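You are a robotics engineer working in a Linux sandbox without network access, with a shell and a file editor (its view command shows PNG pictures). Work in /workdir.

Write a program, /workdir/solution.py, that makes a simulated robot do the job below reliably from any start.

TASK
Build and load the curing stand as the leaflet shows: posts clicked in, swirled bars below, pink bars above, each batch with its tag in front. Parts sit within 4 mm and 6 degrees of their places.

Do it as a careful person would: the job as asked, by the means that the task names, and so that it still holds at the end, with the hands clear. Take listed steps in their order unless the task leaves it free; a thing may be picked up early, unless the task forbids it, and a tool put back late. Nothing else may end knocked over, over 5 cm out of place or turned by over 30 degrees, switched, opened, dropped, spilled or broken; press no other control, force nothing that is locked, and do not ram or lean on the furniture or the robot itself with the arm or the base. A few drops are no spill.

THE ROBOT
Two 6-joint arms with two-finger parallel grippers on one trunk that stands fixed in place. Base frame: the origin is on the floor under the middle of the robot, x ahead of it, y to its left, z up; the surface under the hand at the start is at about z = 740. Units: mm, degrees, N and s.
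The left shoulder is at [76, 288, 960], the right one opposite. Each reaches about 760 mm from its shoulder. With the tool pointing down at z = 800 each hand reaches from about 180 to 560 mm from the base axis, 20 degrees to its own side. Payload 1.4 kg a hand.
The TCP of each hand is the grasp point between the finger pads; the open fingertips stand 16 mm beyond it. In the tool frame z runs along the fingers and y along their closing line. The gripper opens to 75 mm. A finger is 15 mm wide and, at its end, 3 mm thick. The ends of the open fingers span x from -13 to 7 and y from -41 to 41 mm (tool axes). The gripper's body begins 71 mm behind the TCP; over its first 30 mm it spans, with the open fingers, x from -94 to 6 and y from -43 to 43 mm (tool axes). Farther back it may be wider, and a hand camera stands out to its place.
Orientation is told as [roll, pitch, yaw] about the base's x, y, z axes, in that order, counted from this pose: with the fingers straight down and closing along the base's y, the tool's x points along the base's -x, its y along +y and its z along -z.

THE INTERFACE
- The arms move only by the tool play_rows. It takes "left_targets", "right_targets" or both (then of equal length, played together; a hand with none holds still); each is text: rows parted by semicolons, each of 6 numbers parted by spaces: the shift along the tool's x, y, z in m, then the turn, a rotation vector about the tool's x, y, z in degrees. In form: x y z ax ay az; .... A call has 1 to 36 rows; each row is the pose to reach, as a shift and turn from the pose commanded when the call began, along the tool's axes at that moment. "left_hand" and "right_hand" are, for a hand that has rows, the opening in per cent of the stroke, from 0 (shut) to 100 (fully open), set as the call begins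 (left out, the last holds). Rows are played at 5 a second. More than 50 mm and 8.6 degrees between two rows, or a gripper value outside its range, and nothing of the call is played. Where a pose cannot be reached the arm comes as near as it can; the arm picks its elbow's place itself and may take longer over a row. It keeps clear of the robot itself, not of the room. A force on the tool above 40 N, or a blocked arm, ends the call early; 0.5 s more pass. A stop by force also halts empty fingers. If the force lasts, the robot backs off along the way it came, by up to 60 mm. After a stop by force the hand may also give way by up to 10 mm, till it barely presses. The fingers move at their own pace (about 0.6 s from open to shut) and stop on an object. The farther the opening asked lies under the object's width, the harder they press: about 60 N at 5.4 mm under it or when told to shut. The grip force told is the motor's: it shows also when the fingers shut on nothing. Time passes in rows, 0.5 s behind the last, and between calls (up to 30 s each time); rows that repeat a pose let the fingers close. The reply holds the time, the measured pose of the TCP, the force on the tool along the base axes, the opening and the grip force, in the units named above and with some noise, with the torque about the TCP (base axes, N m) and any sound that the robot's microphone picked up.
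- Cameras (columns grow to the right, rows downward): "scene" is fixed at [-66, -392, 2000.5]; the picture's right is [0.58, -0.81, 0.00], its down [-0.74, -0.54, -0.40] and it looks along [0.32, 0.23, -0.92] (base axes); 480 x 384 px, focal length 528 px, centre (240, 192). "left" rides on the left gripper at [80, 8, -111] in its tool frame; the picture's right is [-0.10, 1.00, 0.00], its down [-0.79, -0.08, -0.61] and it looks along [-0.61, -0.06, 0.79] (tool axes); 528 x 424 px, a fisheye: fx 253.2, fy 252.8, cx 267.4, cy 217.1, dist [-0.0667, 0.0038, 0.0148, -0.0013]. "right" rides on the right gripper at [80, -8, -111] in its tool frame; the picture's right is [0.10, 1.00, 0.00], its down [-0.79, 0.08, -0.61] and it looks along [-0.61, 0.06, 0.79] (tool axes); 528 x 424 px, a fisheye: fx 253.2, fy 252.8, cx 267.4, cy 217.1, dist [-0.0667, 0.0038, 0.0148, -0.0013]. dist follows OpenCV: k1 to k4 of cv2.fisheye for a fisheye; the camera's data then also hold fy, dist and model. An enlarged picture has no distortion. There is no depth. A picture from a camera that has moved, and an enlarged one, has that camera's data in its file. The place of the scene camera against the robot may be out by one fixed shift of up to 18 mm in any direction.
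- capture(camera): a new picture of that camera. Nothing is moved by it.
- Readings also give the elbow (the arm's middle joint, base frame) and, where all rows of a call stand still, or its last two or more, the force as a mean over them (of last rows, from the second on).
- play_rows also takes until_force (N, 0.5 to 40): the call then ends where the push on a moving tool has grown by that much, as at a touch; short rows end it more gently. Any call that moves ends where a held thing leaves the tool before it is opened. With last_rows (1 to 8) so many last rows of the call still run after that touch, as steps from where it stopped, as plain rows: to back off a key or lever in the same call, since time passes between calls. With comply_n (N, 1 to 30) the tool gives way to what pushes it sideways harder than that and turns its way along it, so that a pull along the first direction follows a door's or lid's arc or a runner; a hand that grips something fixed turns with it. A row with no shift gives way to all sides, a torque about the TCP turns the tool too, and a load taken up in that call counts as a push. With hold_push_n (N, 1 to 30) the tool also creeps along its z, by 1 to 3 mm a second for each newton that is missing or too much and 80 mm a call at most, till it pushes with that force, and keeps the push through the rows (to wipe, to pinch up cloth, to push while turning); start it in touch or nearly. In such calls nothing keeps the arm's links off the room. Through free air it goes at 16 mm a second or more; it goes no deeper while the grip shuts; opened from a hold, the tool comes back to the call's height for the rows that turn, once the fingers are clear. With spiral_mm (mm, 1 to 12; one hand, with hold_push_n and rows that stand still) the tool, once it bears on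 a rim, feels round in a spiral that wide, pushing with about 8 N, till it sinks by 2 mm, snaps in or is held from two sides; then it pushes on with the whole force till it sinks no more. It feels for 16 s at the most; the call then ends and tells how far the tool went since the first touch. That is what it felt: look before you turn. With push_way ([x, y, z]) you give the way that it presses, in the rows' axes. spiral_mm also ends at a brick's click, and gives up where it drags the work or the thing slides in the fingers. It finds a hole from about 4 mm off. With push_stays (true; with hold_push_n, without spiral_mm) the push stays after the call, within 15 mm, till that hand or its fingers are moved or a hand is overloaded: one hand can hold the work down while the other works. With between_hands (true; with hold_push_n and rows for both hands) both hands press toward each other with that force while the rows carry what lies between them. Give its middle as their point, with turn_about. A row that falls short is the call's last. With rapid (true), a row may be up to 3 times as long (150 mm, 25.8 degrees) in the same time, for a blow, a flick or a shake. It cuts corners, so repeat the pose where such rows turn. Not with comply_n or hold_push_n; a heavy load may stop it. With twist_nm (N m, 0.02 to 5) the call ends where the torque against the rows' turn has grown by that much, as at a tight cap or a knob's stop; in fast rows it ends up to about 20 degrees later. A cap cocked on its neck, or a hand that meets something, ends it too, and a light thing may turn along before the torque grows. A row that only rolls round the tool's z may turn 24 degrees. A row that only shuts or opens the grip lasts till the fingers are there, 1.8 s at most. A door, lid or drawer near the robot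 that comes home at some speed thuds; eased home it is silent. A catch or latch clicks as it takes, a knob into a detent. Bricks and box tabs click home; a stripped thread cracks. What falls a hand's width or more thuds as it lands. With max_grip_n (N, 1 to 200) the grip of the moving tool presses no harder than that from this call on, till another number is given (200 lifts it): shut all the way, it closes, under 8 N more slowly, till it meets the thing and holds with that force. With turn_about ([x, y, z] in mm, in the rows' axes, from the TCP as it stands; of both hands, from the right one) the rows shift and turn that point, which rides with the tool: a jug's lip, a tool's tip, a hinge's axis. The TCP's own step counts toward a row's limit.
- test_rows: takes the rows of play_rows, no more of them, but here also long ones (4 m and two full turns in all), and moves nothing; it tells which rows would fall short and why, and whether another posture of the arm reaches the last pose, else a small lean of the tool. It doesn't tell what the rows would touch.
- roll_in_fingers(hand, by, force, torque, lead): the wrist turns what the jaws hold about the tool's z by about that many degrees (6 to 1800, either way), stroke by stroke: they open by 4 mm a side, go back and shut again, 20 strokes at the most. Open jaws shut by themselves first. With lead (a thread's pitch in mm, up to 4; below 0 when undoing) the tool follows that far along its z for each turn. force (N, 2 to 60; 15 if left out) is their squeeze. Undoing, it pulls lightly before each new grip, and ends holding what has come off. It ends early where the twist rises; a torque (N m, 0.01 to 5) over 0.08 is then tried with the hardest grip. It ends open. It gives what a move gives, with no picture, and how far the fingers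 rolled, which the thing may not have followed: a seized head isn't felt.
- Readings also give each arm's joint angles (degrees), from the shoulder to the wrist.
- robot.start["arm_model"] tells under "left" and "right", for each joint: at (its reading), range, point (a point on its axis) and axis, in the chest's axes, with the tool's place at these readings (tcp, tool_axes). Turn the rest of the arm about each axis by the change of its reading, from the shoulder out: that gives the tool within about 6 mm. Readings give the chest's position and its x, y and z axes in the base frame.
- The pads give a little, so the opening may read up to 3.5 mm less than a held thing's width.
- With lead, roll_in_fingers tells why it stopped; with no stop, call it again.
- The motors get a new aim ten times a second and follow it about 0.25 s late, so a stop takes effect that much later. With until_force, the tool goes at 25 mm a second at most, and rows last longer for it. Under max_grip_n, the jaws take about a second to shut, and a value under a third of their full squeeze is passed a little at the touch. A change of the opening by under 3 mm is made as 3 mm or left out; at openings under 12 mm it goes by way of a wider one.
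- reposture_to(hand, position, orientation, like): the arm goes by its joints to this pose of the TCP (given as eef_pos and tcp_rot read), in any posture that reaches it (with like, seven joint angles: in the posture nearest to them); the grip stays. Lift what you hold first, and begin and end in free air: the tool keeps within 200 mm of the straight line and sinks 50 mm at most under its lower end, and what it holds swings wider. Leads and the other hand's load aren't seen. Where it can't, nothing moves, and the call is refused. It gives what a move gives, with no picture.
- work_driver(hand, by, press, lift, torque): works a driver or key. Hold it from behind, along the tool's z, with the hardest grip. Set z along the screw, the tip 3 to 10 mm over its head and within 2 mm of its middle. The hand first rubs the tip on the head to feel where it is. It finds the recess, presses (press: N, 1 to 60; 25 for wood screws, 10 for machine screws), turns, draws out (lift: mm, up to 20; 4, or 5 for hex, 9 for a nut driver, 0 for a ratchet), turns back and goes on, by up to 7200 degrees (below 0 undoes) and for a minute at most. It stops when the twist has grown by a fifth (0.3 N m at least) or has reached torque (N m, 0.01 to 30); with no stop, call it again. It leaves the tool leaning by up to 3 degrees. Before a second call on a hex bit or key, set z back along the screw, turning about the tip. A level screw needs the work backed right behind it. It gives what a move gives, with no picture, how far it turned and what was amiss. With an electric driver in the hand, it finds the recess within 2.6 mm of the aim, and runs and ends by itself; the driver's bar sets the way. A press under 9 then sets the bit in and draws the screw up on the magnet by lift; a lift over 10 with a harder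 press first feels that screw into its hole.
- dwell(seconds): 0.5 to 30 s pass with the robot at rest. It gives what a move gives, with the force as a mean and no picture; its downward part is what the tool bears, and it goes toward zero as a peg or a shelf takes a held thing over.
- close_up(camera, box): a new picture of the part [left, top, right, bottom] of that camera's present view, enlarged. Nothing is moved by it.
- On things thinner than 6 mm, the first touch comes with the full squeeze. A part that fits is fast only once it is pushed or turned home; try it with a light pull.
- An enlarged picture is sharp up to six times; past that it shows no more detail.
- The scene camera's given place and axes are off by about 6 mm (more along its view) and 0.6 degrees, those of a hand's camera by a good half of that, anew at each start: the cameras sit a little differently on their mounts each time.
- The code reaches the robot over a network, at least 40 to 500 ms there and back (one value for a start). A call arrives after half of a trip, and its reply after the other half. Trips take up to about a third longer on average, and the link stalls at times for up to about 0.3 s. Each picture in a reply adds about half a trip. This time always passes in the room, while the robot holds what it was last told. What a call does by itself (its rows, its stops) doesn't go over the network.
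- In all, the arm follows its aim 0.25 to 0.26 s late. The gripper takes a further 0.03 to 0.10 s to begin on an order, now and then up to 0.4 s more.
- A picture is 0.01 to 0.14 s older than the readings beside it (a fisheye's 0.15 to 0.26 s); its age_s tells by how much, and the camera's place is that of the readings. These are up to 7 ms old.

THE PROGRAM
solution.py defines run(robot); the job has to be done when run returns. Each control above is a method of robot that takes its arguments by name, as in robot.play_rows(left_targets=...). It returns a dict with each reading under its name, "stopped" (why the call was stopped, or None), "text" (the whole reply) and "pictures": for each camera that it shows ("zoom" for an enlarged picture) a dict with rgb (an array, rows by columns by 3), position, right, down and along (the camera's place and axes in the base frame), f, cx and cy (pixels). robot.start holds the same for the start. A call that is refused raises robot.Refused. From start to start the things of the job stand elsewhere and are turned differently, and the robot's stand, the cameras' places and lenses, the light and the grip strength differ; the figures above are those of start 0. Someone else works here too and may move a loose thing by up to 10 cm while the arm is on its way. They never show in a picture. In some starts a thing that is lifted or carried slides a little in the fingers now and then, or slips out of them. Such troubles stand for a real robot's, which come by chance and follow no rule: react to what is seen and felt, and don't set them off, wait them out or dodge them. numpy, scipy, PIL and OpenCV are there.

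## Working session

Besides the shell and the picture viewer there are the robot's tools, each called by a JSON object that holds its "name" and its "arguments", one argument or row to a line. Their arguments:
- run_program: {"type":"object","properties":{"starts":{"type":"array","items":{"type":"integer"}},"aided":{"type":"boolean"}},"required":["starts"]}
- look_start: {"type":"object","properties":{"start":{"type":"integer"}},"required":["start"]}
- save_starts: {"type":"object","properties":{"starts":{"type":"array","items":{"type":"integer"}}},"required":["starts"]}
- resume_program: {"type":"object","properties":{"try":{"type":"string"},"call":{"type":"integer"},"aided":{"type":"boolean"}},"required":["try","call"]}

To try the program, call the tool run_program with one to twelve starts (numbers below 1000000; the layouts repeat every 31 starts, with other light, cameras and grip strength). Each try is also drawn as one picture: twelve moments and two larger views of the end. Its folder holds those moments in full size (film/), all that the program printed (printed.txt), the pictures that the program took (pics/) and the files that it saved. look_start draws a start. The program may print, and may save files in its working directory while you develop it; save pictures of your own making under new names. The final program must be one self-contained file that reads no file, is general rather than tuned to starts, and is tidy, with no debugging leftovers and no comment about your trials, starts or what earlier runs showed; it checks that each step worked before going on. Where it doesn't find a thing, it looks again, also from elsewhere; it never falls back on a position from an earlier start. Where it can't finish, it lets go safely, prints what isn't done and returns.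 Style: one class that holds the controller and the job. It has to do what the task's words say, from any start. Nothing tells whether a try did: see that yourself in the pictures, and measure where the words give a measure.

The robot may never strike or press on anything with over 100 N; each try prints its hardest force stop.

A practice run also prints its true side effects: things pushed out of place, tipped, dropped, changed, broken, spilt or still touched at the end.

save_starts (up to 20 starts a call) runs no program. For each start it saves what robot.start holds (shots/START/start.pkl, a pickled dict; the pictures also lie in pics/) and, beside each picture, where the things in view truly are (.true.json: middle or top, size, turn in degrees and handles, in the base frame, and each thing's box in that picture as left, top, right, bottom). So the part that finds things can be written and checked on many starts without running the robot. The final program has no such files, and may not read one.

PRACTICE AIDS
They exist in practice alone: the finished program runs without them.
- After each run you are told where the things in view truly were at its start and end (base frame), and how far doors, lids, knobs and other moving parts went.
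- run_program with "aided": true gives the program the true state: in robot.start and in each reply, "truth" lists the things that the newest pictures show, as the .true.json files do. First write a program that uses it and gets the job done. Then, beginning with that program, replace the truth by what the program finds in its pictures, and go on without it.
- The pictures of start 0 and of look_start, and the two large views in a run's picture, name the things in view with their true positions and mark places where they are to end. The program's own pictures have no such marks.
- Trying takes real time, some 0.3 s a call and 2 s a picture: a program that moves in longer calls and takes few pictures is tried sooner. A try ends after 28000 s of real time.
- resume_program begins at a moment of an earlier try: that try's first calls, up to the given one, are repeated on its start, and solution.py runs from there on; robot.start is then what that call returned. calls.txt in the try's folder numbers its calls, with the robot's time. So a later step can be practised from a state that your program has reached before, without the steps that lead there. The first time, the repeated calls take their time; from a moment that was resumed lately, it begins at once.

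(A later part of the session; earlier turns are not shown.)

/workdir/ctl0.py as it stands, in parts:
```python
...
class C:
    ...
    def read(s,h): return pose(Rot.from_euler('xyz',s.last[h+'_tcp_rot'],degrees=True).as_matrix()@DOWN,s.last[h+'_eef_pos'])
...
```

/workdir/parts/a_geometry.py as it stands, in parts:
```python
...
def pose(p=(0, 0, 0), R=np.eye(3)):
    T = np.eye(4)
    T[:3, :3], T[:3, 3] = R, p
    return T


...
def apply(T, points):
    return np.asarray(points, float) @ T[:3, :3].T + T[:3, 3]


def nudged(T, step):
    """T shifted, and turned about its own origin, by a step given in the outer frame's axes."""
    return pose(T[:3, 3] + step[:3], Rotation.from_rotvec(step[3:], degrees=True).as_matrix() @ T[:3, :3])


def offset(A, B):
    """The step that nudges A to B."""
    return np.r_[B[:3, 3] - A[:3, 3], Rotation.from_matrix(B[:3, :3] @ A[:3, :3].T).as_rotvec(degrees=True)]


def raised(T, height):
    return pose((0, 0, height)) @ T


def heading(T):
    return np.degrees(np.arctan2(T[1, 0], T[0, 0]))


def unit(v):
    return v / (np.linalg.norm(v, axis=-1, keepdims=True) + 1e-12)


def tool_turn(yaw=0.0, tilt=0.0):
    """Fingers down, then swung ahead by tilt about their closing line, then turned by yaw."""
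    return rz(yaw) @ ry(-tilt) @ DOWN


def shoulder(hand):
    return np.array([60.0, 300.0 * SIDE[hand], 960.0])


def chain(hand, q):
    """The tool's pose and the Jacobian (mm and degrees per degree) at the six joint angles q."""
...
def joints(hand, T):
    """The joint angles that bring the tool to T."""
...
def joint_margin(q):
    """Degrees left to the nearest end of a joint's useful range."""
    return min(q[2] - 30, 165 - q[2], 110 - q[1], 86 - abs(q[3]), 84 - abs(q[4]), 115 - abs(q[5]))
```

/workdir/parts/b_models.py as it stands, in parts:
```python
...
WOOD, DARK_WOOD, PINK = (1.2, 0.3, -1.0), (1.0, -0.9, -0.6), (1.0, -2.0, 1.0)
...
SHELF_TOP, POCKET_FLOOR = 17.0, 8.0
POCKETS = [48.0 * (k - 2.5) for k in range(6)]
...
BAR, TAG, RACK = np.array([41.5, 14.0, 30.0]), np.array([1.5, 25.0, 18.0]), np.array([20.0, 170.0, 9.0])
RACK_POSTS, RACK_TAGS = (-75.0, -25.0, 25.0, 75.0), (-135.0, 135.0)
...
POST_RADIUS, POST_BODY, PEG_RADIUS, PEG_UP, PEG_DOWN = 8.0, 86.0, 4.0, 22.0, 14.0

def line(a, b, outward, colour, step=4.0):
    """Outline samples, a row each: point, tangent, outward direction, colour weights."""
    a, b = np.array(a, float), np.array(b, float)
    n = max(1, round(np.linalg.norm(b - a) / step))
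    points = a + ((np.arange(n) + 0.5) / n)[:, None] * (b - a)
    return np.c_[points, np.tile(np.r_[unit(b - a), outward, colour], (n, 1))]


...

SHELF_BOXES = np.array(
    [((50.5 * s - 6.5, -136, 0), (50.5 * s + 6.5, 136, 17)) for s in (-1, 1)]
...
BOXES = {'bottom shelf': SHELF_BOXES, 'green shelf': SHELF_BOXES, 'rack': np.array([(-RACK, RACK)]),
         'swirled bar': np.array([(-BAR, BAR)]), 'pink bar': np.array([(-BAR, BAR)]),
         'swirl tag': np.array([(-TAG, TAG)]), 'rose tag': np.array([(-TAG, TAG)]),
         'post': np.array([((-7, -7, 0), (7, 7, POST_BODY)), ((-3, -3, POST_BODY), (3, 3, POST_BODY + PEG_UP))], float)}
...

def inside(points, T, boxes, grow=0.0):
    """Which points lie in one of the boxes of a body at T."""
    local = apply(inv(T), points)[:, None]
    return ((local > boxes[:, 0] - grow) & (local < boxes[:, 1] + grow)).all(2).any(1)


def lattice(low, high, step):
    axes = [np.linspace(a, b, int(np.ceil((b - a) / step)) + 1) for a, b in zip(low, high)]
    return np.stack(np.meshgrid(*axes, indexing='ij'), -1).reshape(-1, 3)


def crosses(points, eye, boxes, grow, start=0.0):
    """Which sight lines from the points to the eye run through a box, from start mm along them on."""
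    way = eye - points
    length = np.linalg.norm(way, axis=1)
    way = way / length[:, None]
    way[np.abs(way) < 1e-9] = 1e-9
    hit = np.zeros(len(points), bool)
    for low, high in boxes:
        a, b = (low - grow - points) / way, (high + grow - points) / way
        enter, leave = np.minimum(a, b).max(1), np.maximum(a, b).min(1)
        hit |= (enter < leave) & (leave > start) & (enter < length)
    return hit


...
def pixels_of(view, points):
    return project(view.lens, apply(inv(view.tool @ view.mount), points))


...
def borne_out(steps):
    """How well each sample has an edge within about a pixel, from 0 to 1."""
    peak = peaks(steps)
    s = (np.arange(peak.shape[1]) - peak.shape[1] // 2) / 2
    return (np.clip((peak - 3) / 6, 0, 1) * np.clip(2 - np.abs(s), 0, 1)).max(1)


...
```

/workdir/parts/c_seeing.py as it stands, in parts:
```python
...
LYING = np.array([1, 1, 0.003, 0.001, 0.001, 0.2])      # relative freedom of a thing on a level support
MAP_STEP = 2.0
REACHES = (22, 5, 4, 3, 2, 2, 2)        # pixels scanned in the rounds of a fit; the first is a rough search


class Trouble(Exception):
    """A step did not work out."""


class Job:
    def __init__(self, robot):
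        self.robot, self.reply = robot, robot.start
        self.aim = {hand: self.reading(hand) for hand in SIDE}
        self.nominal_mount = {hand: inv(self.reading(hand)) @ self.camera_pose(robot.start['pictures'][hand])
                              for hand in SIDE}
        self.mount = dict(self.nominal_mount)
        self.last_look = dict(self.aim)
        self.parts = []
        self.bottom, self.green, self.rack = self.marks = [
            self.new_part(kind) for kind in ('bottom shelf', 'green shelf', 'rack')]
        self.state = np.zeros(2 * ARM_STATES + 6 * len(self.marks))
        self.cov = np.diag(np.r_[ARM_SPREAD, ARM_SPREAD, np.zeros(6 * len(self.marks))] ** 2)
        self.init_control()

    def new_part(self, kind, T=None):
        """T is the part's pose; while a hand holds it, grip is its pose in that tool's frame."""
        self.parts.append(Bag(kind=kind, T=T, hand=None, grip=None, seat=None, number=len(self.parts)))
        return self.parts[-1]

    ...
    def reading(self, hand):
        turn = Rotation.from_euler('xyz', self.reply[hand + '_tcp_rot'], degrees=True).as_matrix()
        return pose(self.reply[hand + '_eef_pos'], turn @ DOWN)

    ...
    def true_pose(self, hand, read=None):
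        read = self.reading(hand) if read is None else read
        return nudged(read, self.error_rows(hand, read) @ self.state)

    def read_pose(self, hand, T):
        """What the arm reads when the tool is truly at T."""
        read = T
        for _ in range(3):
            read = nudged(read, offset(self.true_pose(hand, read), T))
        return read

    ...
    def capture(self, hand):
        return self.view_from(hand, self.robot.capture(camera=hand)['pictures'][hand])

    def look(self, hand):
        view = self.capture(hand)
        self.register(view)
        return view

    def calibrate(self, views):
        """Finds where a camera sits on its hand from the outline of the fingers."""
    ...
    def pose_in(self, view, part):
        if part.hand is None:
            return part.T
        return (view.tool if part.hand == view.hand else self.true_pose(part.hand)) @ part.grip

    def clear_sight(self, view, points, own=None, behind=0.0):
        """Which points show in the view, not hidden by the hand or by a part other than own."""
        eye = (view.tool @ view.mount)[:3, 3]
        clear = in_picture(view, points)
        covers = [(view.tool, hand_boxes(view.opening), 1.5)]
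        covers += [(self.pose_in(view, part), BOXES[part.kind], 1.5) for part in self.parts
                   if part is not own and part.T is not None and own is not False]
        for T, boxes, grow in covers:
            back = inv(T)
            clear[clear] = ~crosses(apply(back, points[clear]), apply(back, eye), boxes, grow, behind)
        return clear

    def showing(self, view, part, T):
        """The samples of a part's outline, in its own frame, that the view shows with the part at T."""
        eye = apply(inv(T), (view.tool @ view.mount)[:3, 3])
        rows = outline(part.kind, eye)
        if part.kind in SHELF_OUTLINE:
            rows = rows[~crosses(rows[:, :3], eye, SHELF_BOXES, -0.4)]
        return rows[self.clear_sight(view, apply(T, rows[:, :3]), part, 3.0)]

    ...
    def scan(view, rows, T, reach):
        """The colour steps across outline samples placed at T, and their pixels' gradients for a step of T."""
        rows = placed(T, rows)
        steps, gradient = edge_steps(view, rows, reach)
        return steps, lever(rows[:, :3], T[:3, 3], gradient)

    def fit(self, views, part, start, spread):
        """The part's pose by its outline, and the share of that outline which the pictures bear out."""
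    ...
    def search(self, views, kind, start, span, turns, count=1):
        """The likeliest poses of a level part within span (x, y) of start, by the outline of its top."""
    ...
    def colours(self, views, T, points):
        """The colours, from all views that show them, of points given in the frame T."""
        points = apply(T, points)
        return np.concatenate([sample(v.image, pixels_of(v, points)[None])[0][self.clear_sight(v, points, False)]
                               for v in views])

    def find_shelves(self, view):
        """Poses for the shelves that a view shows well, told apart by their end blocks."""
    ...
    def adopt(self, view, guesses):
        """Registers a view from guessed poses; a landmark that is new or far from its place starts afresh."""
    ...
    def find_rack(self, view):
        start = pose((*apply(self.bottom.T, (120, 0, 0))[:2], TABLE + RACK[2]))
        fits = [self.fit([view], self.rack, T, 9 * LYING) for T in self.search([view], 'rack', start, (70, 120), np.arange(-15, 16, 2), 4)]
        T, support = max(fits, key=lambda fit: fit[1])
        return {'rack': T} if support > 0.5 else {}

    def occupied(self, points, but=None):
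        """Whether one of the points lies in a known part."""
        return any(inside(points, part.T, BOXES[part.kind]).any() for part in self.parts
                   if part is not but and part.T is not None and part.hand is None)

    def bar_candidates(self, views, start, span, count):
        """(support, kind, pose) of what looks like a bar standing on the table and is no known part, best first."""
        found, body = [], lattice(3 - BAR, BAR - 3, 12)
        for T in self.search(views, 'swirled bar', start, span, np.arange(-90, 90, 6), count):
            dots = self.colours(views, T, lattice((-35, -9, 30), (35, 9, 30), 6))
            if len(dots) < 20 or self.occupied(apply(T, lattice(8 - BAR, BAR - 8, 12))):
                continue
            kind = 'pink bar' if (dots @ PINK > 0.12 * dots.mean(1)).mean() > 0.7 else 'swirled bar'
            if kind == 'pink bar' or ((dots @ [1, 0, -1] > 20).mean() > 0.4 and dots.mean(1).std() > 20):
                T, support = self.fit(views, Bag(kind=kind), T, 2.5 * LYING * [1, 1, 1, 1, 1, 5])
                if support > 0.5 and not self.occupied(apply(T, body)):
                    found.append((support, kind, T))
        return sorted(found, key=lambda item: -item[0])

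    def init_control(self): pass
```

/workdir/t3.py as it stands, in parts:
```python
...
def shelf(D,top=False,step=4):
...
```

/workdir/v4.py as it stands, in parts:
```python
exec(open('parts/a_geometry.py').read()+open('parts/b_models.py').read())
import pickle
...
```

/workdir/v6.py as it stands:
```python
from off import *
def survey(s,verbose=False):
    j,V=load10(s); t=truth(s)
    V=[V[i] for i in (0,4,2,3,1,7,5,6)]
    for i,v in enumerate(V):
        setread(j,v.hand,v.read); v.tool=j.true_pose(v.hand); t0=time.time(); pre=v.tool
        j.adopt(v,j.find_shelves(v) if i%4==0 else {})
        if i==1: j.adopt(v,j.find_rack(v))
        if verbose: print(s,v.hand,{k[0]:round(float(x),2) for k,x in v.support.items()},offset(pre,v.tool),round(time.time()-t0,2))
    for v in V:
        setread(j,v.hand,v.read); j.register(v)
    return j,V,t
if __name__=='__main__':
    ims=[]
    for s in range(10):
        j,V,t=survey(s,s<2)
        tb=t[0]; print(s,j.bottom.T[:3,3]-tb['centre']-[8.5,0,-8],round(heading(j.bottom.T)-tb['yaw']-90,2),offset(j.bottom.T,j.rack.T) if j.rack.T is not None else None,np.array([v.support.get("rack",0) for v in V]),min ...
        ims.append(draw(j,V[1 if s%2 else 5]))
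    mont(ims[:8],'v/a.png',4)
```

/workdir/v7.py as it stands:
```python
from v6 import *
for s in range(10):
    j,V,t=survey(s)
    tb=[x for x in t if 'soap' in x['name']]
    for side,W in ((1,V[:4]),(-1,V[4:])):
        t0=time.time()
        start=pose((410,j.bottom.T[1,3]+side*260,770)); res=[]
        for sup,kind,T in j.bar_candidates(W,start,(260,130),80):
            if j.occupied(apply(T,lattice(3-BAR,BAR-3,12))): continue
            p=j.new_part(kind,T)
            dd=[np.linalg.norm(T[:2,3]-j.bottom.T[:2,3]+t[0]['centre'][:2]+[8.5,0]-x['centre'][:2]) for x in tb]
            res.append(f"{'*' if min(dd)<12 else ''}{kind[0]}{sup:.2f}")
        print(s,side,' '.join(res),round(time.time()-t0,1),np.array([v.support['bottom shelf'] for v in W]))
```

View /workdir/v/a.png

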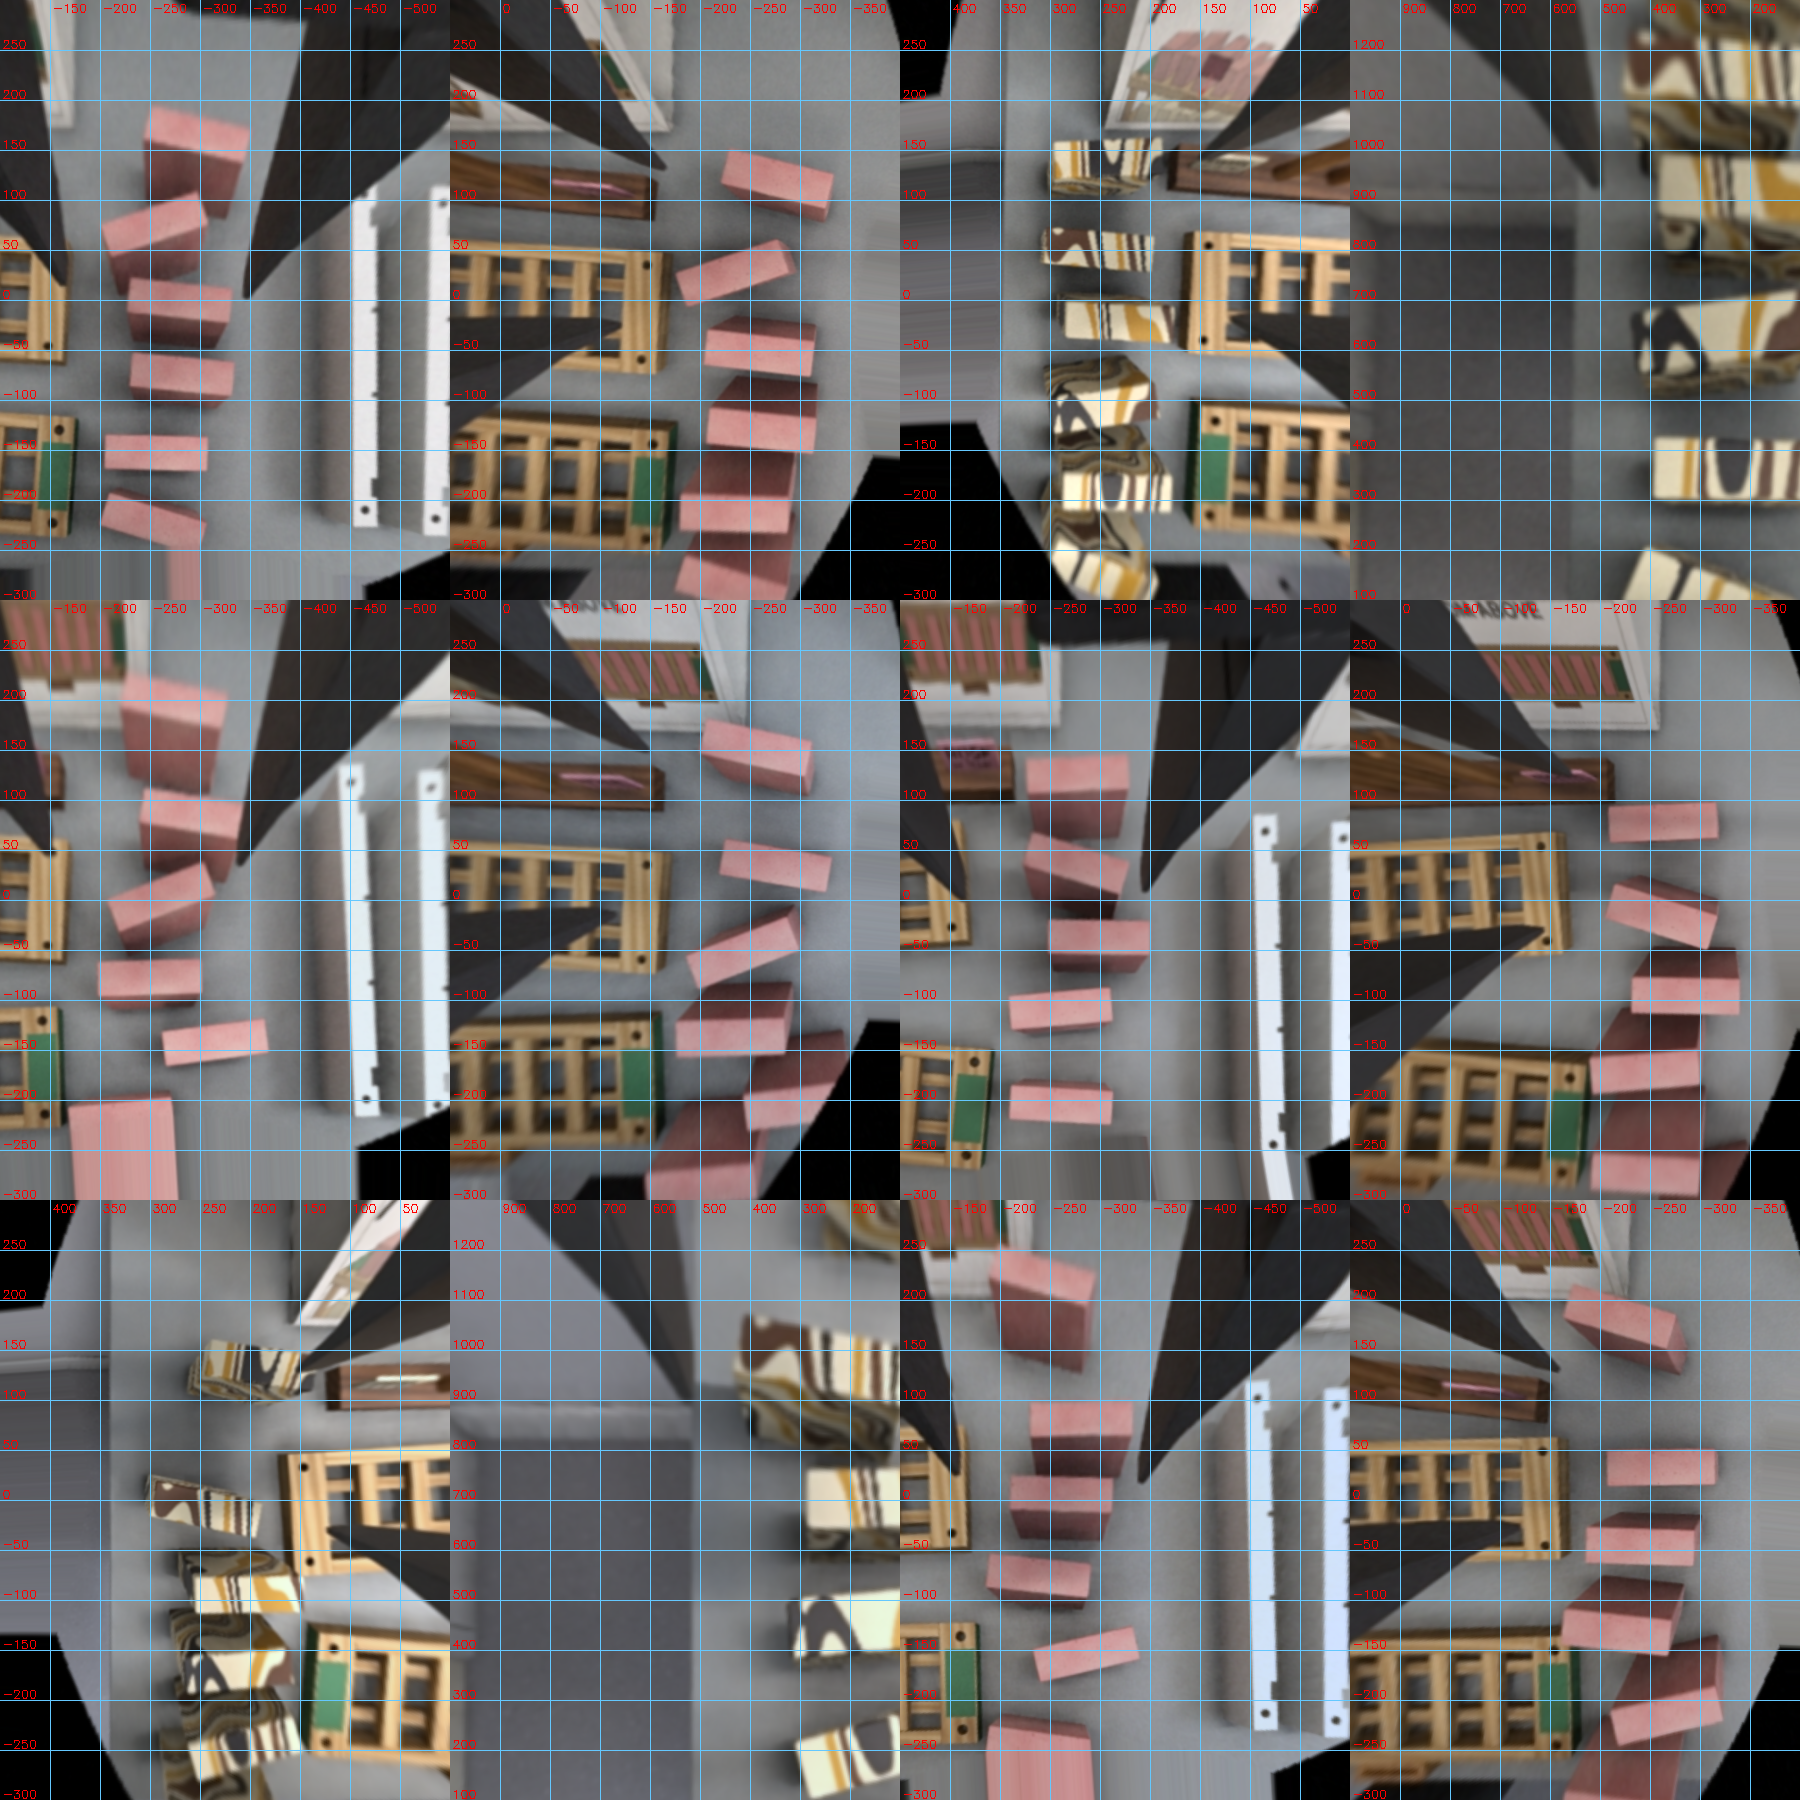

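```bash
cd /workdir && python3 - <<'E'
s=open('parts/c_seeing.py').read()
a=s.index("    def bar_candidates("); 
s=s[:a]+'''    def bar_candidates(self, views, start, span, count):
        """(support, kind, pose) of what looks like a bar on the table and is no known part, best first."""
        found, top = [], lattice((-35, -9, 30), (35, 9, 30), 6)
        for T in self.search(views, 'swirled bar', start, span, np.arange(-90, 90, 6), count):
            if self.occupied(apply(T, lattice(8 - BAR, BAR - 8, 12))) or soap_kind(self.colours(views, T, top)) is None:
                continue
            T, support = self.fit(views, Bag(kind='swirled bar'), T, 2.5 * LYING * [1, 1, 1, 1, 1, 5])
            kind = soap_kind(self.colours(views, T, top))
            if kind and support > 0.66:
                found.append((support, kind, T))
        return sorted(found, key=lambda item: -item[0])

'''
s=s.replace("        self.init_control()\n","        self.band = {hand: FRICTION_BAND.copy() for hand in SIDE}\n        self.keep_out = [(np.eye(4), ROBOT_BOXES)]\n")
s=s.replace("MAP_STEP = 2.0\n","""MAP_STEP = 2.0
# A joint trails its command by its friction band, and hangs off it by the sag (degrees).
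FRICTION_BAND = np.array([0.35, 1.27, 0.87, 0.6, 0.6, 0.6])
SAG = np.array([0, -0.1, -0.15, 0, 0, 0])
""")
open('parts/c_seeing.py','w').write(s)
s=open('parts/b_models.py').read()
s+='''
def soap_kind(colours):
    """Which soap has a top face of these colours, if any."""
    if len(colours) < 20:
        return None
    if (colours @ PINK > 0.15 * colours.mean(1)).mean() > 0.7:
        return 'pink bar'
    if (colours @ [1, 0, -1] > 20).mean() > 0.35 and colours.mean(1).std() > 18:
        return 'swirled bar'
    return None

'''
a=s.index("def inside("); b=s.index("def crosses(")
helpers=s[a:b]; s=s[:a]+s[b:]
s=s.replace("def line(",helpers+"def line(")
s=s.replace("SHELF_BOXES = np.array(",'''def hand_points(opening):
    """Points on the skin of the gripper, its camera and the wrist, in the tool frame."""
    points = [lattice((-94, -45, -100), (7, 45, -62), 20), lattice((-80, -36, -230), (-8, 36, -110), 40),
              lattice((66, -24, -130), (98, 24, -96), 17), lattice((10, -15, -140), (60, 15, -110), 25)]
    for z, s in product((16, 8, 0, -10, -20, -30, -40, -50, -58), (-1, 1)):
        back = np.interp(-z, (-16, 38, 53, 58), (-9, -45, -70, -94))
        thick = np.interp(-z, (-16, 14, 50), (2.5, 6.8, 22))
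        points += [lattice((back, s * y, z), (4.5 if z > 12 else 7, s * y, z), 10) for y in (opening / 2, opening / 2 + thick)]
    return np.vstack(points)


PAD = np.array([-5.0, 0.0, 6.0])        # the middle of the finger pads in the tool frame
ROBOT_BOXES = np.array([((-300, -420, 870), (130, 420, 960))], float)
SHELF_BOXES = np.array(''')
open('parts/b_models.py','w').write(s)
E
cat > parts/d_moving.py <<'E'
    # ------------------------------------------------------------ moving

    def note(self, *words):
        pass

    def play(self, hand, aims, opening=None, **options):
        """Commands the tool through the poses, one to a row; False where the robot stopped on the way."""
        path = [self.aim[hand]]
        for aim in aims:
            last, step = path[-1], offset(path[-1], aim)
            n = int(max(np.linalg.norm(step[:3]) / 48, np.linalg.norm(step[3:]) / 8.3)) + 1
            path += [nudged(last, step * k / n) for k in range(1, n + 1)]
        if opening is not None:
            options[hand + '_hand'] = float(np.clip(opening / 0.75, 0, 100))
        for first in range(1, len(path), 36):
            chunk = path[first:first + 36]
            rows = [offset(np.eye(4), inv(self.aim[hand]) @ aim) * [1e-3, 1e-3, 1e-3, 1, 1, 1] for aim in chunk]
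            options[hand + '_targets'] = ';'.join(' '.join('%.5f' % v for v in row) for row in rows)
            self.reply = self.robot.play_rows(**options)
            self.aim[hand] = self.reading(hand) if self.reply['stopped'] else chunk[-1]
            if self.reply['stopped']:
                self.note('STOP', self.reply['stopped'])
                return False
        return True

    def glide(self, hand, targets, pace=35.0, opening=None):
        """Moves the tool on straight lines through true poses, leading each joint by its friction."""
        corners = [self.reading(hand)] + [self.read_pose(hand, T) for T in targets]
        start = mark = joints(hand, corners[0])
        band = self.band[hand]
        lead = np.clip((joints(hand, self.aim[hand]) - start - SAG) / band, -0.6, 0.6)
        aims, run = [], np.zeros(6)
        for A, B in zip(corners, corners[1:]):
            step = offset(A, B)
            n = int(1.5 * max(np.linalg.norm(step[:3]) / pace, np.linalg.norm(step[3:]) / 6)) + 2
            for u in np.minimum(np.arange(1, n + 2) / n, 1):
                q = joints(hand, nudged(A, step * u * u * (3 - 2 * u)))
                moved = np.abs(q - mark) > 0.04
                run = np.where(moved, np.where(run * (q - mark) > 0, run, 0) + q - mark, run)
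                lead, mark = np.where(moved, np.sign(q - mark), lead), np.where(moved, q, mark)
                aims.append(chain(hand, q + SAG + lead * band)[0])
        arrived = self.play(hand, aims, opening)
        self.note('glide', hand, offset(corners[-1], self.reading(hand)), 'lag', (joints(hand, self.aim[hand]) - joints(hand, self.reading(hand)) - SAG) * lead, 'run', run)
        return arrived

    def settle(self, hand, T, free=True):
        """Shakes the joints out of their friction about a true pose, with a shake that dies away."""
        q = joints(hand, self.read_pose(hand, T)) + SAG
        swing = self.band[hand] * [1, 1, -1, -1, 1, 1]
        aims = [chain(hand, q + swing * size * (-1) ** (k // 2))[0] for k, size in enumerate(np.linspace(1.35, 0.5, 20))]
        done = self.play(hand, aims + [chain(hand, q)[0]] * 2)
        if done and free:
            hanging = chain(hand, joints(hand, self.reading(hand)) + SAG)[0]
            self.note('settle', hand, offset(self.aim[hand], hanging))
            self.aim[hand] = nudged(self.aim[hand], 0.8 * offset(self.aim[hand], hanging))
        return done

    def set_fingers(self, hand, opening, force=None):
        options = {} if force is None else {'max_grip_n': force}
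        self.play(hand, [self.aim[hand]] * (3 if opening else 7), opening, **options)

    # ------------------------------------------------------------ planning

    def reaches(self, hand, T, margin=6.0):
        return joint_margin(joints(hand, self.read_pose(hand, T))) >= margin

    def obstacles(self, skip=()):
        solid = [(part.T, BOXES[part.kind]) for part in self.parts
                 if part.T is not None and part.hand is None and not any(part is other for other in skip)]
        return solid + self.keep_out

    @staticmethod
    def collides(T, points, obstacles, margin):
        """Whether points carried at T come within the margin of the table or an obstacle."""
        points = apply(T, points)
        if points[:, 2].min() < TABLE + margin - 2:
            return True
        for frame, boxes in obstacles:
            near = points[inside(points, frame, np.array([(boxes[:, 0].min(0), boxes[:, 1].max(0))]), margin)]
            if len(near) and inside(near, frame, boxes, margin).any():
                return True
        return False

    def lifts(self, hand, T, height):
        """Ways up from T to a height; where the arm falls short there, the tool leans or draws back."""
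        top = raised(T, max(height - T[2, 3], 0))
        if self.reaches(hand, top, 2):
            return [[top]]
        inward = unit((shoulder(hand) - T[:3, 3]) * [1, 1, 0])
        ways = []
        for step in (np.r_[-np.eye(3)[0] * 10, 0, 0, 0], np.r_[inward * 10, 0, 0, 0],
                     np.r_[inward * 4, 2 * np.cross(inward, [0, 0, -1]) * -1]):
            for k in range(1, 16):
                if self.reaches(hand, nudged(top, step * k), 2):
                    ways.append([nudged(top, step * k)])
                    break
        return ways

    def passable(self, hand, corners, points, obstacles):
        """Whether the straight lines between poses are within reach and clear, the more so far from their ends."""
        for A, B in zip(corners, corners[1:]):
            step = offset(A, B)
            n = int(max(np.linalg.norm(step[:3]) / 14, np.linalg.norm(step[3:]) / 6)) + 1
            for k in range(1, n + 1):
                T = nudged(A, step * k / n)
                away = min(np.linalg.norm(T[:2, 3] - end[:2, 3]) for end in (corners[0], corners[-1]))
                if (k % 3 == 0 and not self.reaches(hand, T, 0)) or self.collides(T, points, obstacles, np.clip(0.3 * away, 1, 14)):
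                    return False
        return True

    def route(self, hand, start, goal, points, obstacles):
        """The corners of a clear way, as low as may be, from start to goal; None if there is none."""
        for height in np.arange(max(start[2, 3], goal[2, 3]), 1030, 20):
            for up, down in product(self.lifts(hand, start, height), self.lifts(hand, goal, height)):
                corners = [start] + up + down + [goal]
                if self.passable(hand, corners, points, obstacles):
                    return [B for A, B in zip(corners, corners[1:]) if np.abs(offset(A, B)).max() > 0.5 or B is goal]
        return None

    def held(self, hand):
        return next((part for part in self.parts if part.hand == hand), None)

    @staticmethod
    def load_points(kind, grip):
        return apply(grip, np.vstack([lattice(low, high, 16) for low, high in BOXES[kind]]))

    def travel(self, hand, goal, opening=None):
        """Takes the tool, with what it holds, round everything to a true pose."""
        other = 'left' if hand == 'right' else 'right'
        if np.linalg.norm(self.reading(other)[:3, 3] - REST[other][:3, 3]) > 30 and goal is not REST[hand]:
            self.travel(other, REST[other])
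        part = self.held(hand)
        points = np.vstack([hand_points(self.opening(hand))] + ([hand_points(opening)] if opening else [])
                           + ([self.load_points(part.kind, part.grip)] if part else []))
        corners = self.route(hand, self.true_pose(hand), goal, points, self.obstacles())
        if corners is None:
            raise Trouble('the %s hand finds no clear way' % hand)
        if not self.glide(hand, corners, 30 if part else 40, opening):
            raise Trouble('the %s hand was stopped: %s' % (hand, self.reply['stopped']))

E
cat > parts/e_job.py <<'E'
    # ------------------------------------------------------------ finding the parts

    def look_from(self, hand, place, yaw=0.0, tilt=0.0, opening=None):
        """A view from a place, or from the nearest one toward the resting place that the arm reaches."""
        T = pose(place, tool_turn(yaw, tilt))
        for _ in range(40):
            if self.reaches(hand, T, 8):
                break
            T = nudged(T, np.r_[8 * unit((REST[hand][:3, 3] - T[:3, 3]) * [1, 1, 0]), 0, 0, 0])
        self.travel(hand, T, opening)
        return self.capture(hand)

    def survey_shelves(self, hand):
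        first = self.view_from(hand, self.robot.start['pictures'][hand])
        first.opening = self.robot.start[hand + '_opening']
        middle = 0.0 if self.bottom.T is None else self.bottom.T[1, 3]
        for x, y in ((340, 50), (320, -70), (320, 160), (400, 50), (270, 50)):
            view = self.look_from(hand, (x, middle + y * SIDE[hand], 985), opening=75)
            self.calibrate([first, view])
            self.adopt(view, self.find_shelves(view))
            if view.support.get('bottom shelf', 0) > 0.7 and self.green.T is not None:
                return
        raise Trouble('the shelves were not found')

    def survey_rack(self, hand):
        for x, y in ((45, 70), (20, 0), (60, 130)):
            view = self.look_from(hand, (*apply(self.bottom.T, (x, y * SIDE[hand], 0))[:2], 915), tilt=22)
            self.register(view)
            if self.rack.T is None and (guess := self.find_rack(view)):
                self.adopt(view, guess)
            if self.rack.T is not None:
                return view
        raise Trouble('the rack was not found')

    def survey_side(self, hand, xs):
        """Views along the strip of table on the hand's side of the shelves."""
        views = []
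        for x in xs:
            views.append(self.look_from(hand, (x, self.bottom.T[1, 3] + 215 * SIDE[hand], 915), yaw=-80 * SIDE[hand]))
            self.register(views[-1])
        return views

    def add_bars(self, views, side):
        start = pose((410, self.bottom.T[1, 3] + 250 * side, TABLE + BAR[2]))
        for support, kind, T in self.bar_candidates(views, start, (270, 150), 100):
            if len(self.of_kind(kind)) < 6 and not self.occupied(apply(T, lattice(3 - BAR, BAR - 3, 12))):
                self.note('bar', kind, support, T[:2, 3], heading(T))
                self.new_part(kind, T)

    def of_kind(self, kind):
        return [part for part in self.parts if part.kind == kind and part.T is not None]

    def survey(self):
        rack_views = []
        for hand in SIDE:
            self.travel(hand, REST[hand])
        for hand in ('left', 'right'):
            self.survey_shelves(hand)
            rack_views.append(self.survey_rack(hand))
            if hand == 'left':
                for y in RACK_POSTS:
                    self.new_part('post', self.rack.T @ pose((0, y, RACK[2])))
                leaflet = self.rack.T @ pose((52, 0, -RACK[2]), ry(15))
                kit = pose(self.bottom.T[:3, 3])
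                self.keep_out += [(leaflet, np.array([((0, -250, 0), (60, 250, 400))], float)),
                                  (kit, np.array([((-260, -700, 0), (200, -415, 70))], float))]
            x = self.bottom.T[0, 3]
            self.add_bars(self.survey_side(hand, (x + 70, x - 60, x - 180)), SIDE[hand])
        places = [self.rack.T @ pose((0, y, 15)) for y in RACK_TAGS]
        face = lattice((-1.5, -20, 0), (-1.5, 20, 16), 4)
        places.sort(key=lambda T: np.median(self.colours(rack_views, T, face) @ PINK))
        self.swirl_tag, self.rose_tag = self.new_part('swirl tag', places[0]), self.new_part('rose tag', places[1])

    # ------------------------------------------------------------ taking and setting parts

    def plan(self, hand, part, T, grasp, goal, lean=0.0):
        """A way for a hand to take a part, counted as lying at T, and bring it to the goal, or None."""
        style = STYLES[part.kind]
        pad = apply(grasp, PAD)
        taking = pose(pad) @ pose(R=rx(lean)) @ pose(-pad) @ grasp
        pick, place = T @ taking, goal @ grasp
        if not all(self.reaches(hand, tool, margin) for tool, margin in (
                (pick, 5), (place, 7), (raised(pick, style.clear), 2), (raised(place, style.depth + 25), 4))):
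            return None
        others = self.obstacles([part])
        for opening in (style.width + 16, style.width + 11, style.width + 8):
            if not any(self.collides(raised(pick, z), hand_points(opening), others, 2) for z in (0, 15, 30)):
                break
        else:
            return None
        if any(self.collides(raised(place, z), hand_points(style.width + 8), others, 2) for z in (0, 15, 30)):
            return None
        points = np.vstack([hand_points(style.width), self.load_points(part.kind, inv(grasp))])
        if self.route(hand, raised(pick, style.depth + 8), raised(place, style.depth + 12), points, others) is None:
            return None
        return Bag(hand=hand, part=part, turn=inv(part.T) @ T, grasp=grasp, taking=taking, opening=opening)

    @staticmethod
    def grasp_at(kind, yaw, tilt):
        """The tool's pose in a part's frame."""
        R = tool_turn(yaw, tilt)
        return pose(np.array([0, 0, STYLES[kind].height]) - R @ PAD, R)

    def follow(self, view, part):
        """Refits a part that stands where it was last seen; False if it is not there."""
        if part.number < len(self.marks):
            return view.support.get(part.kind, 0) > 0.7
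        T, support = self.fit([view], part, part.T, STYLES[part.kind].spread)
        self.note('follow', part.kind, offset(part.T, T), support)
        if support > 0.62:
            part.T = T
        return support > 0.62

    def check_grip(self, view, part):
        """Refits the held part in the tool's frame."""
        bare = Bag(**{**vars(view), 'tool': np.eye(4), 'alone': True})
        grip, support = self.fit([bare], part, part.grip, (2.5, 0.3, 2.5, 0.4, 2.5, 0.4))
        self.note('grip', part.kind, offset(part.grip, grip), support)
        if support > 0.5:
            part.grip = grip

    def take(self, plan):
        hand, part, style = plan.hand, plan.part, STYLES[plan.part.kind]
        part.T = part.T @ plan.turn
        for _ in range(3):
            hover = raised(part.T @ plan.taking, style.clear)
            self.travel(hand, hover, plan.opening)
            self.settle(hand, hover)
            if not self.follow(self.look(hand), part):
                raise Trouble('the %s is not where it was' % part.kind)
            hover = raised(part.T @ plan.taking, style.clear)
            if np.linalg.norm(offset(self.true_pose(hand), hover)[:3]) < 10:
                break
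        self.settle(hand, hover)
        self.glide(hand, [part.T @ plan.taking], 15)
        self.note('at grasp', offset(part.T @ plan.taking, self.true_pose(hand)))
        step = offset(inv(plan.taking), inv(self.true_pose(hand)) @ part.T) * [1, 0, 1, 0, 1, 0]
        self.set_fingers(hand, 0, style.force)
        self.note('closed', self.opening(hand), self.reply[hand + '_grip_force'])
        if not style.width - 5 < self.opening(hand) < style.width + 2:
            self.set_fingers(hand, plan.opening)
            self.glide(hand, [hover], 15)
            raise Trouble('the fingers missed the %s' % part.kind)
        part.hand, part.grip, part.seat = hand, nudged(inv(plan.grasp), step), None
        self.glide(hand, [raised(part.T @ plan.taking, style.depth + 10)], 10)

    def line_up(self, part, base, seat, height, slack):
        """Steers the held part, by sight, to a height over its seat on the base part."""
        hand = part.hand
        self.travel(hand, raised(base.T @ seat, height + 8) @ inv(part.grip))
        for k in range(6):
            self.settle(hand, raised(base.T @ seat, height + (5 if k == 0 else 0)) @ inv(part.grip))
            view = self.look(hand)
            self.check_grip(view, part)
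            miss = offset(view.tool @ part.grip, raised(base.T @ seat, height))
            self.note('miss', miss, view.support)
            if k and np.linalg.norm(miss[:2]) < slack and np.abs(miss[3:]).max() < 1.0:
                return

    def put(self, part, base, seat):
        hand, style = part.hand, STYLES[part.kind]
        for _ in range(3):
            self.line_up(part, base, seat, style.depth + 4, style.slack)
            self.glide(hand, [raised(base.T @ seat, -4) @ inv(part.grip)], 5)
            miss = offset(base.T @ seat, self.true_pose(hand) @ part.grip)
            self.note('down', miss, self.reply[hand + '_wrist_force'])
            if miss[2] < 3:
                return
            self.glide(hand, [raised(base.T @ seat, style.depth + 10) @ inv(part.grip)], 10)
        raise Trouble('the %s does not go in' % part.kind)

    def let_go(self, part, base, seat):
        hand, style = part.hand, STYLES[part.kind]
        self.set_fingers(hand, style.width + 9)
        part.hand, part.T = None, base.T @ seat
        self.glide(hand, [raised(self.true_pose(hand), style.clear)], 12)
        view = self.look(hand)
        T, support = self.fit([view], part, part.T, (2, 2, 3, 2, 2, 2))
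        self.note('result', part.kind, offset(base.T @ seat, T), support)
        part.seat = seat

    def bar_plan(self, bars, goal):
        for bar, lean, tilt, hand, flip in product(bars, (0, 7, -7, 14, -14), (10, 20, 0, 28, -10, 35), SIDE, (0, 180)):
            plan = self.plan(hand, bar, bar.T @ pose(R=rz(flip)), self.grasp_at(bar.kind, 0, tilt), goal, lean)
            if plan:
                self.note('plan', bar.number, hand, 'tilt', tilt, 'lean', lean, 'flip', flip)
                return plan
        return None

    def load(self, shelf, kind):
        seats = [pose((0, y, POCKET_FLOOR + BAR[2])) for y in POCKETS]
        while True:
            bars = self.of_kind(kind)
            loose = sorted((bar for bar in bars if bar.seat is None), key=lambda bar: bar.T[0, 3])
            filled = {k: bar for bar in bars for k, seat in enumerate(seats) if bar.seat is seat}
            if not loose:
                return
            side = np.sign(np.mean([bar.T[1, 3] for bar in loose]) - shelf.T[1, 3])
            k = min((k for k in range(6) if k not in filled), key=lambda k: side * k)
            plan = self.bar_plan(loose[:2], shelf.T @ seats[k])
            if plan is None:
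                plan = self.bar_plan([bar for j, bar in filled.items() if side * j > side * k], shelf.T @ seats[k])
            while plan is None and 0 <= k + side < 6:
                k += int(side)
                plan = None if k in filled else self.bar_plan(loose[:2], shelf.T @ seats[k])
            if plan is None:
                raise Trouble('no arm reaches')
            self.note('pocket', k)
            self.checkpoint('bar')
            self.take(plan)
            self.put(plan.part, shelf, seats[k])
            self.let_go(plan.part, shelf, seats[k])

    def checkpoint(self, name):
        pass

    def work(self):
        self.survey()
        self.load(self.bottom, 'swirled bar')


def run(robot):
    Job(robot).work()
E
python3 - <<'E'
s=open('/workdir/parts/c_seeing.py').read()
s=s.replace("\n\nclass Trouble",'''
REST = {hand: pose((320, 330 * SIDE[hand], 960), DOWN) for hand in SIDE}
# How a part is handled: its width between the fingers, the grip's height in its frame and force, how far
# the fingers rise to clear it, how deep it sits, how exactly it is aimed, and how far it may be off when seen anew.
BAR_STYLE = Bag(width=28, height=13, force=30, clear=42, depth=9, slack=0.9, spread=2.5 * LYING * [1, 1, 100, 100, 100, 4])
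TAG_STYLE = Bag(width=50, height=10.5, force=15, clear=34, depth=12, slack=0.5, spread=(1.5, 1.5, 0.7, 0.3, 3, 1.5))
STYLES = {'swirled bar': BAR_STYLE, 'pink bar': BAR_STYLE, 'swirl tag': TAG_STYLE, 'rose tag': TAG_STYLE,
          'post': Bag(width=16, height=POST_BODY - 18, force=200, clear=60, depth=PEG_DOWN, slack=0.6, spread=(1.5, 1.5, 0.5, 1, 1, 0.01)),
          'green shelf': Bag(width=16, height=15, force=200, clear=30, depth=PEG_UP, slack=0.7, spread=None)}


class Trouble''')
s=s.replace("if part is not own and part.T is not None and own is not False]","if part is not own and part.T is not None and own is not False and not hasattr(view, 'alone')]")
open('/workdir/parts/c_seeing.py','w').write(s)
E
cat > dev.py <<'E'
"""development wrapper: logs, overlays, checkpoints"""
import pickle,glob,time,os,traceback
import numpy as np
np.set_printoptions(precision=2,suppress=True,linewidth=220)
import core
from core import *
LOG=open('log.txt','w')
class Proxy:
    def __init__(s,r): s._r=r; s.n=0; s.start=r.start; s.Refused=r.Refused; s.truth=None
    def __getattr__(s,k):
        f=getattr(s._r,k)
        def g(**kw):
            s.n+=1; r=f(**kw)
            if 'truth' in r: s.truth=r['truth']
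            return r
        return g
def fmt(x):
    if isinstance(x,dict): return ' '.join(f'{k[0]}{fmt(v)}' for k,v in x.items())
    if isinstance(x,(float,np.floating)): return '%.2f'%x
    if isinstance(x,(np.ndarray,list,tuple)):
        try: return '['+' '.join('%.1f'%v if abs(v)>=3 else '%.2f'%v for v in np.ravel(x))+']'
        except Exception: return str(x)
    return str(x)
def draw(j,v,sc=2,extra=()):
    im=np.clip(v.image[:,:,::-1],0,255).astype(np.uint8); im=cv2.resize(im,None,fx=sc,fy=sc,interpolation=cv2.INTER_CUBIC)
    for p,T in [(p,j.pose_in(v,p)) for p in j.parts if p.T is not None]+list(extra):
        rows=j.showing(v,p,T)
        if not len(rows): continue
        w=borne_out(j.scan(v,rows,T,2)[0])
        for u,ww in zip(pixels_of(v,apply(T,rows[:,:3])),w):
            x,y=((u+.5)*sc).astype(int); im[max(y-1,0):y+1,max(x-1,0):x+1]=(255,0,0) if ww>.4 else (0,0,255)
    return im
class Dev(Job):
    def __init__(s,robot):
        s.pend=None; s.rec=[]
        super().__init__(Proxy(robot))
    def note(s,*w): print(s.robot.n,'%.0f'%s.reply['t'],*[fmt(x) for x in w],file=LOG,flush=True)
    def flush(s):
        if s.pend is not None:
            v,n=s.pend; s.pend=None
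            cv2.imwrite('o%04d.jpg'%n,draw(s,v))
            rec=dict(vars(v)); rec['image']=np.clip(v.image,0,255).astype(np.uint8)
            pickle.dump((rec,s.snapshot()),open('v%04d.pkl'%n,'wb'))
    def view_from(s,h,pic):
        s.flush(); v=super().view_from(h,pic); s.pend=(v,s.robot.n); return v
    def play(s,*a,**k):
        s.flush(); return super().play(*a,**k)
    def register(s,v,g=None):
        pre=s.true_pose(v.hand,v.read); super().register(v,g); s.note('look',v.hand,v.tool[:3,3],'jump',offset(pre,v.tool),v.support)
    def snapshot(s):
        d={k:v for k,v in vars(s).items() if k not in('robot','pend','rec')}; d['reply']={k:v for k,v in s.reply.items() if k!='pictures'}; return d
    def checkpoint(s,name):
        s.flush(); pickle.dump(s.snapshot(),open('ck%04d_%s.pkl'%(s.robot.n,name),'wb')); s.note('CHECKPOINT',name)
    @classmethod
    def restore(cls,robot,path):
        s=cls.__new__(cls); vars(s).update(pickle.load(open(path,'rb'))); s.pend=None; s.robot=Proxy(robot); s.robot.n=int(os.path.basename(path)[2:6]); return s
def guarded(j,f):
    try: f()
    except Exception: traceback.print_exc(file=LOG); LOG.flush(); print(traceback.format_exc()[-600:])
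    j.flush(); j.checkpoint('end')
E
cat > build.sh <<'E'
cat /workdir/parts/*.py > /workdir/core.py
E
cat > solution.py <<'E'
import sys
sys.path.insert(0,'/workdir')
from dev import *
def run(robot):
    j=Dev(robot); guarded(j,j.work)
E
sh build.sh; python3 -c "import core"; python3 v7.py | head -4
```

```text
0 1 *s0.92 *s0.86 *s0.84 *s0.83 *s0.81 *s0.80 2.6 [1. 1. 1. 1.]
0 -1 *p0.99 *p0.99 *p0.93 *p0.92 *p0.85 *p0.85 2.9 [1. 1. 1. 1.]
1 1 *s0.92 *s0.90 *s0.89 *s0.85 *s0.84 *s0.79 2.4 [1.   1.   1.   0.99]
1 -1 *p0.99 *p0.99 *p0.94 *p0.92 *p0.91 *p0.87 2.9 [0.99 1.   0.99 0.99]
```

{"name": "run_program", "arguments": {
  "starts": [0]
}}

```text
start 0: the program ran to its end; ended at 99 s after 37 calls; force stops 0; side effects: none; picture: runs/011_start0/film.png
truly, at the start (base frame, mm): bottom slatted shelf middle [408.0, -118.0, 748.0], turned -92.0 degrees; green-ended shelf middle [243.0, -127.0, 748.0], turned -93.0 degrees; swirled soap bar middle [209.0, 144.0, 770.0], turned -111.0 degrees; swirled soap bar middle [273.0, 133.0, 770.0], turned -90.0 degrees; swirled soap bar middle [337.0, 144.0, 770.0], turned -81.0 degrees; swirled soap bar middle [403.0, 133.0, 770.0], turned -92.0 degrees; swirled soap bar middle [458.0, 150.0, 770.0], turned -94.0 degrees; swirled soap bar middle [528.0, 144.0, 770.0], turned -86.0 degrees; batch tag middle [538.0, 32.0, 764.0], turned -94.0 degrees; rose clay soap bar middle [210.0, -376.0, 770.0], turned -106.0 degrees; rose clay soap bar middle [267.0, -377.0, 770.0], turned -90.0 degrees; rose clay soap bar middle [330.0, -396.0, 770.0], turned -94.0 degrees; rose clay soap bar middle [389.0, -393.0, 770.0], turned -95.0 degrees; rose clay soap bar middle [450.0, -371.0, 770.0], turned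 -70.0 degrees; rose clay soap bar middle [523.0, -404.0, 770.0], turned -102.0 degrees; batch tag middle [520.0, -238.0, 764.0], turned -94.0 degrees
truly, at the end (base frame, mm): bottom slatted shelf middle [408.0, -118.0, 748.0], turned -92.0 degrees; green-ended shelf middle [243.0, -127.0, 748.0], turned -93.0 degrees; swirled soap bar middle [209.0, 144.0, 770.0], turned -111.0 degrees; swirled soap bar middle [273.0, 133.0, 770.0], turned -90.0 degrees; swirled soap bar middle [337.0, 144.0, 770.0], turned -81.0 degrees; swirled soap bar middle [403.0, 133.0, 770.0], turned -92.0 degrees; swirled soap bar middle [458.0, 150.0, 770.0], turned -94.0 degrees; swirled soap bar middle [528.0, 144.0, 770.0], turned -86.0 degrees; batch tag middle [538.0, 32.0, 764.0], turned -94.0 degrees; rose clay soap bar middle [210.0, -376.0, 770.0], turned -106.0 degrees; rose clay soap bar middle [267.0, -377.0, 770.0], turned -90.0 degrees; rose clay soap bar middle [330.0, -396.0, 770.0], turned -94.0 degrees; rose clay soap bar middle [389.0, -393.0, 770.0], turned -95.0 degrees; rose clay soap bar middle [450.0, -371.0, 770.0], turned -70.0 degrees; rose clay soap bar middle [523.0, -404.0, 770.0], turned -102.0 degrees; batch tag middle [520.0, -238.0, 764.0], turned -94.0 degrees
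Traceback (most recent call last):
  File "/workdir/dev.py", line 58, in guarded
    try: f()
         ~^^
  File "/workdir/core.py", line 1093, in work
    self.load(self.bottom, 'swirled bar')
    ~~~~~~~~~^^^^^^^^^^^^^^^^^^^^^^^^^^^^
  File "/workdir/core.py", line 1084, in load
    self.take(plan)
    ~~~~~~~~~^^^^^^
  File "/workdir/core.py", line 1017, in take
    raise Trouble('the fingers missed the %s' % part.kind)
core.Trouble: the fingers missed the swirled bar
```

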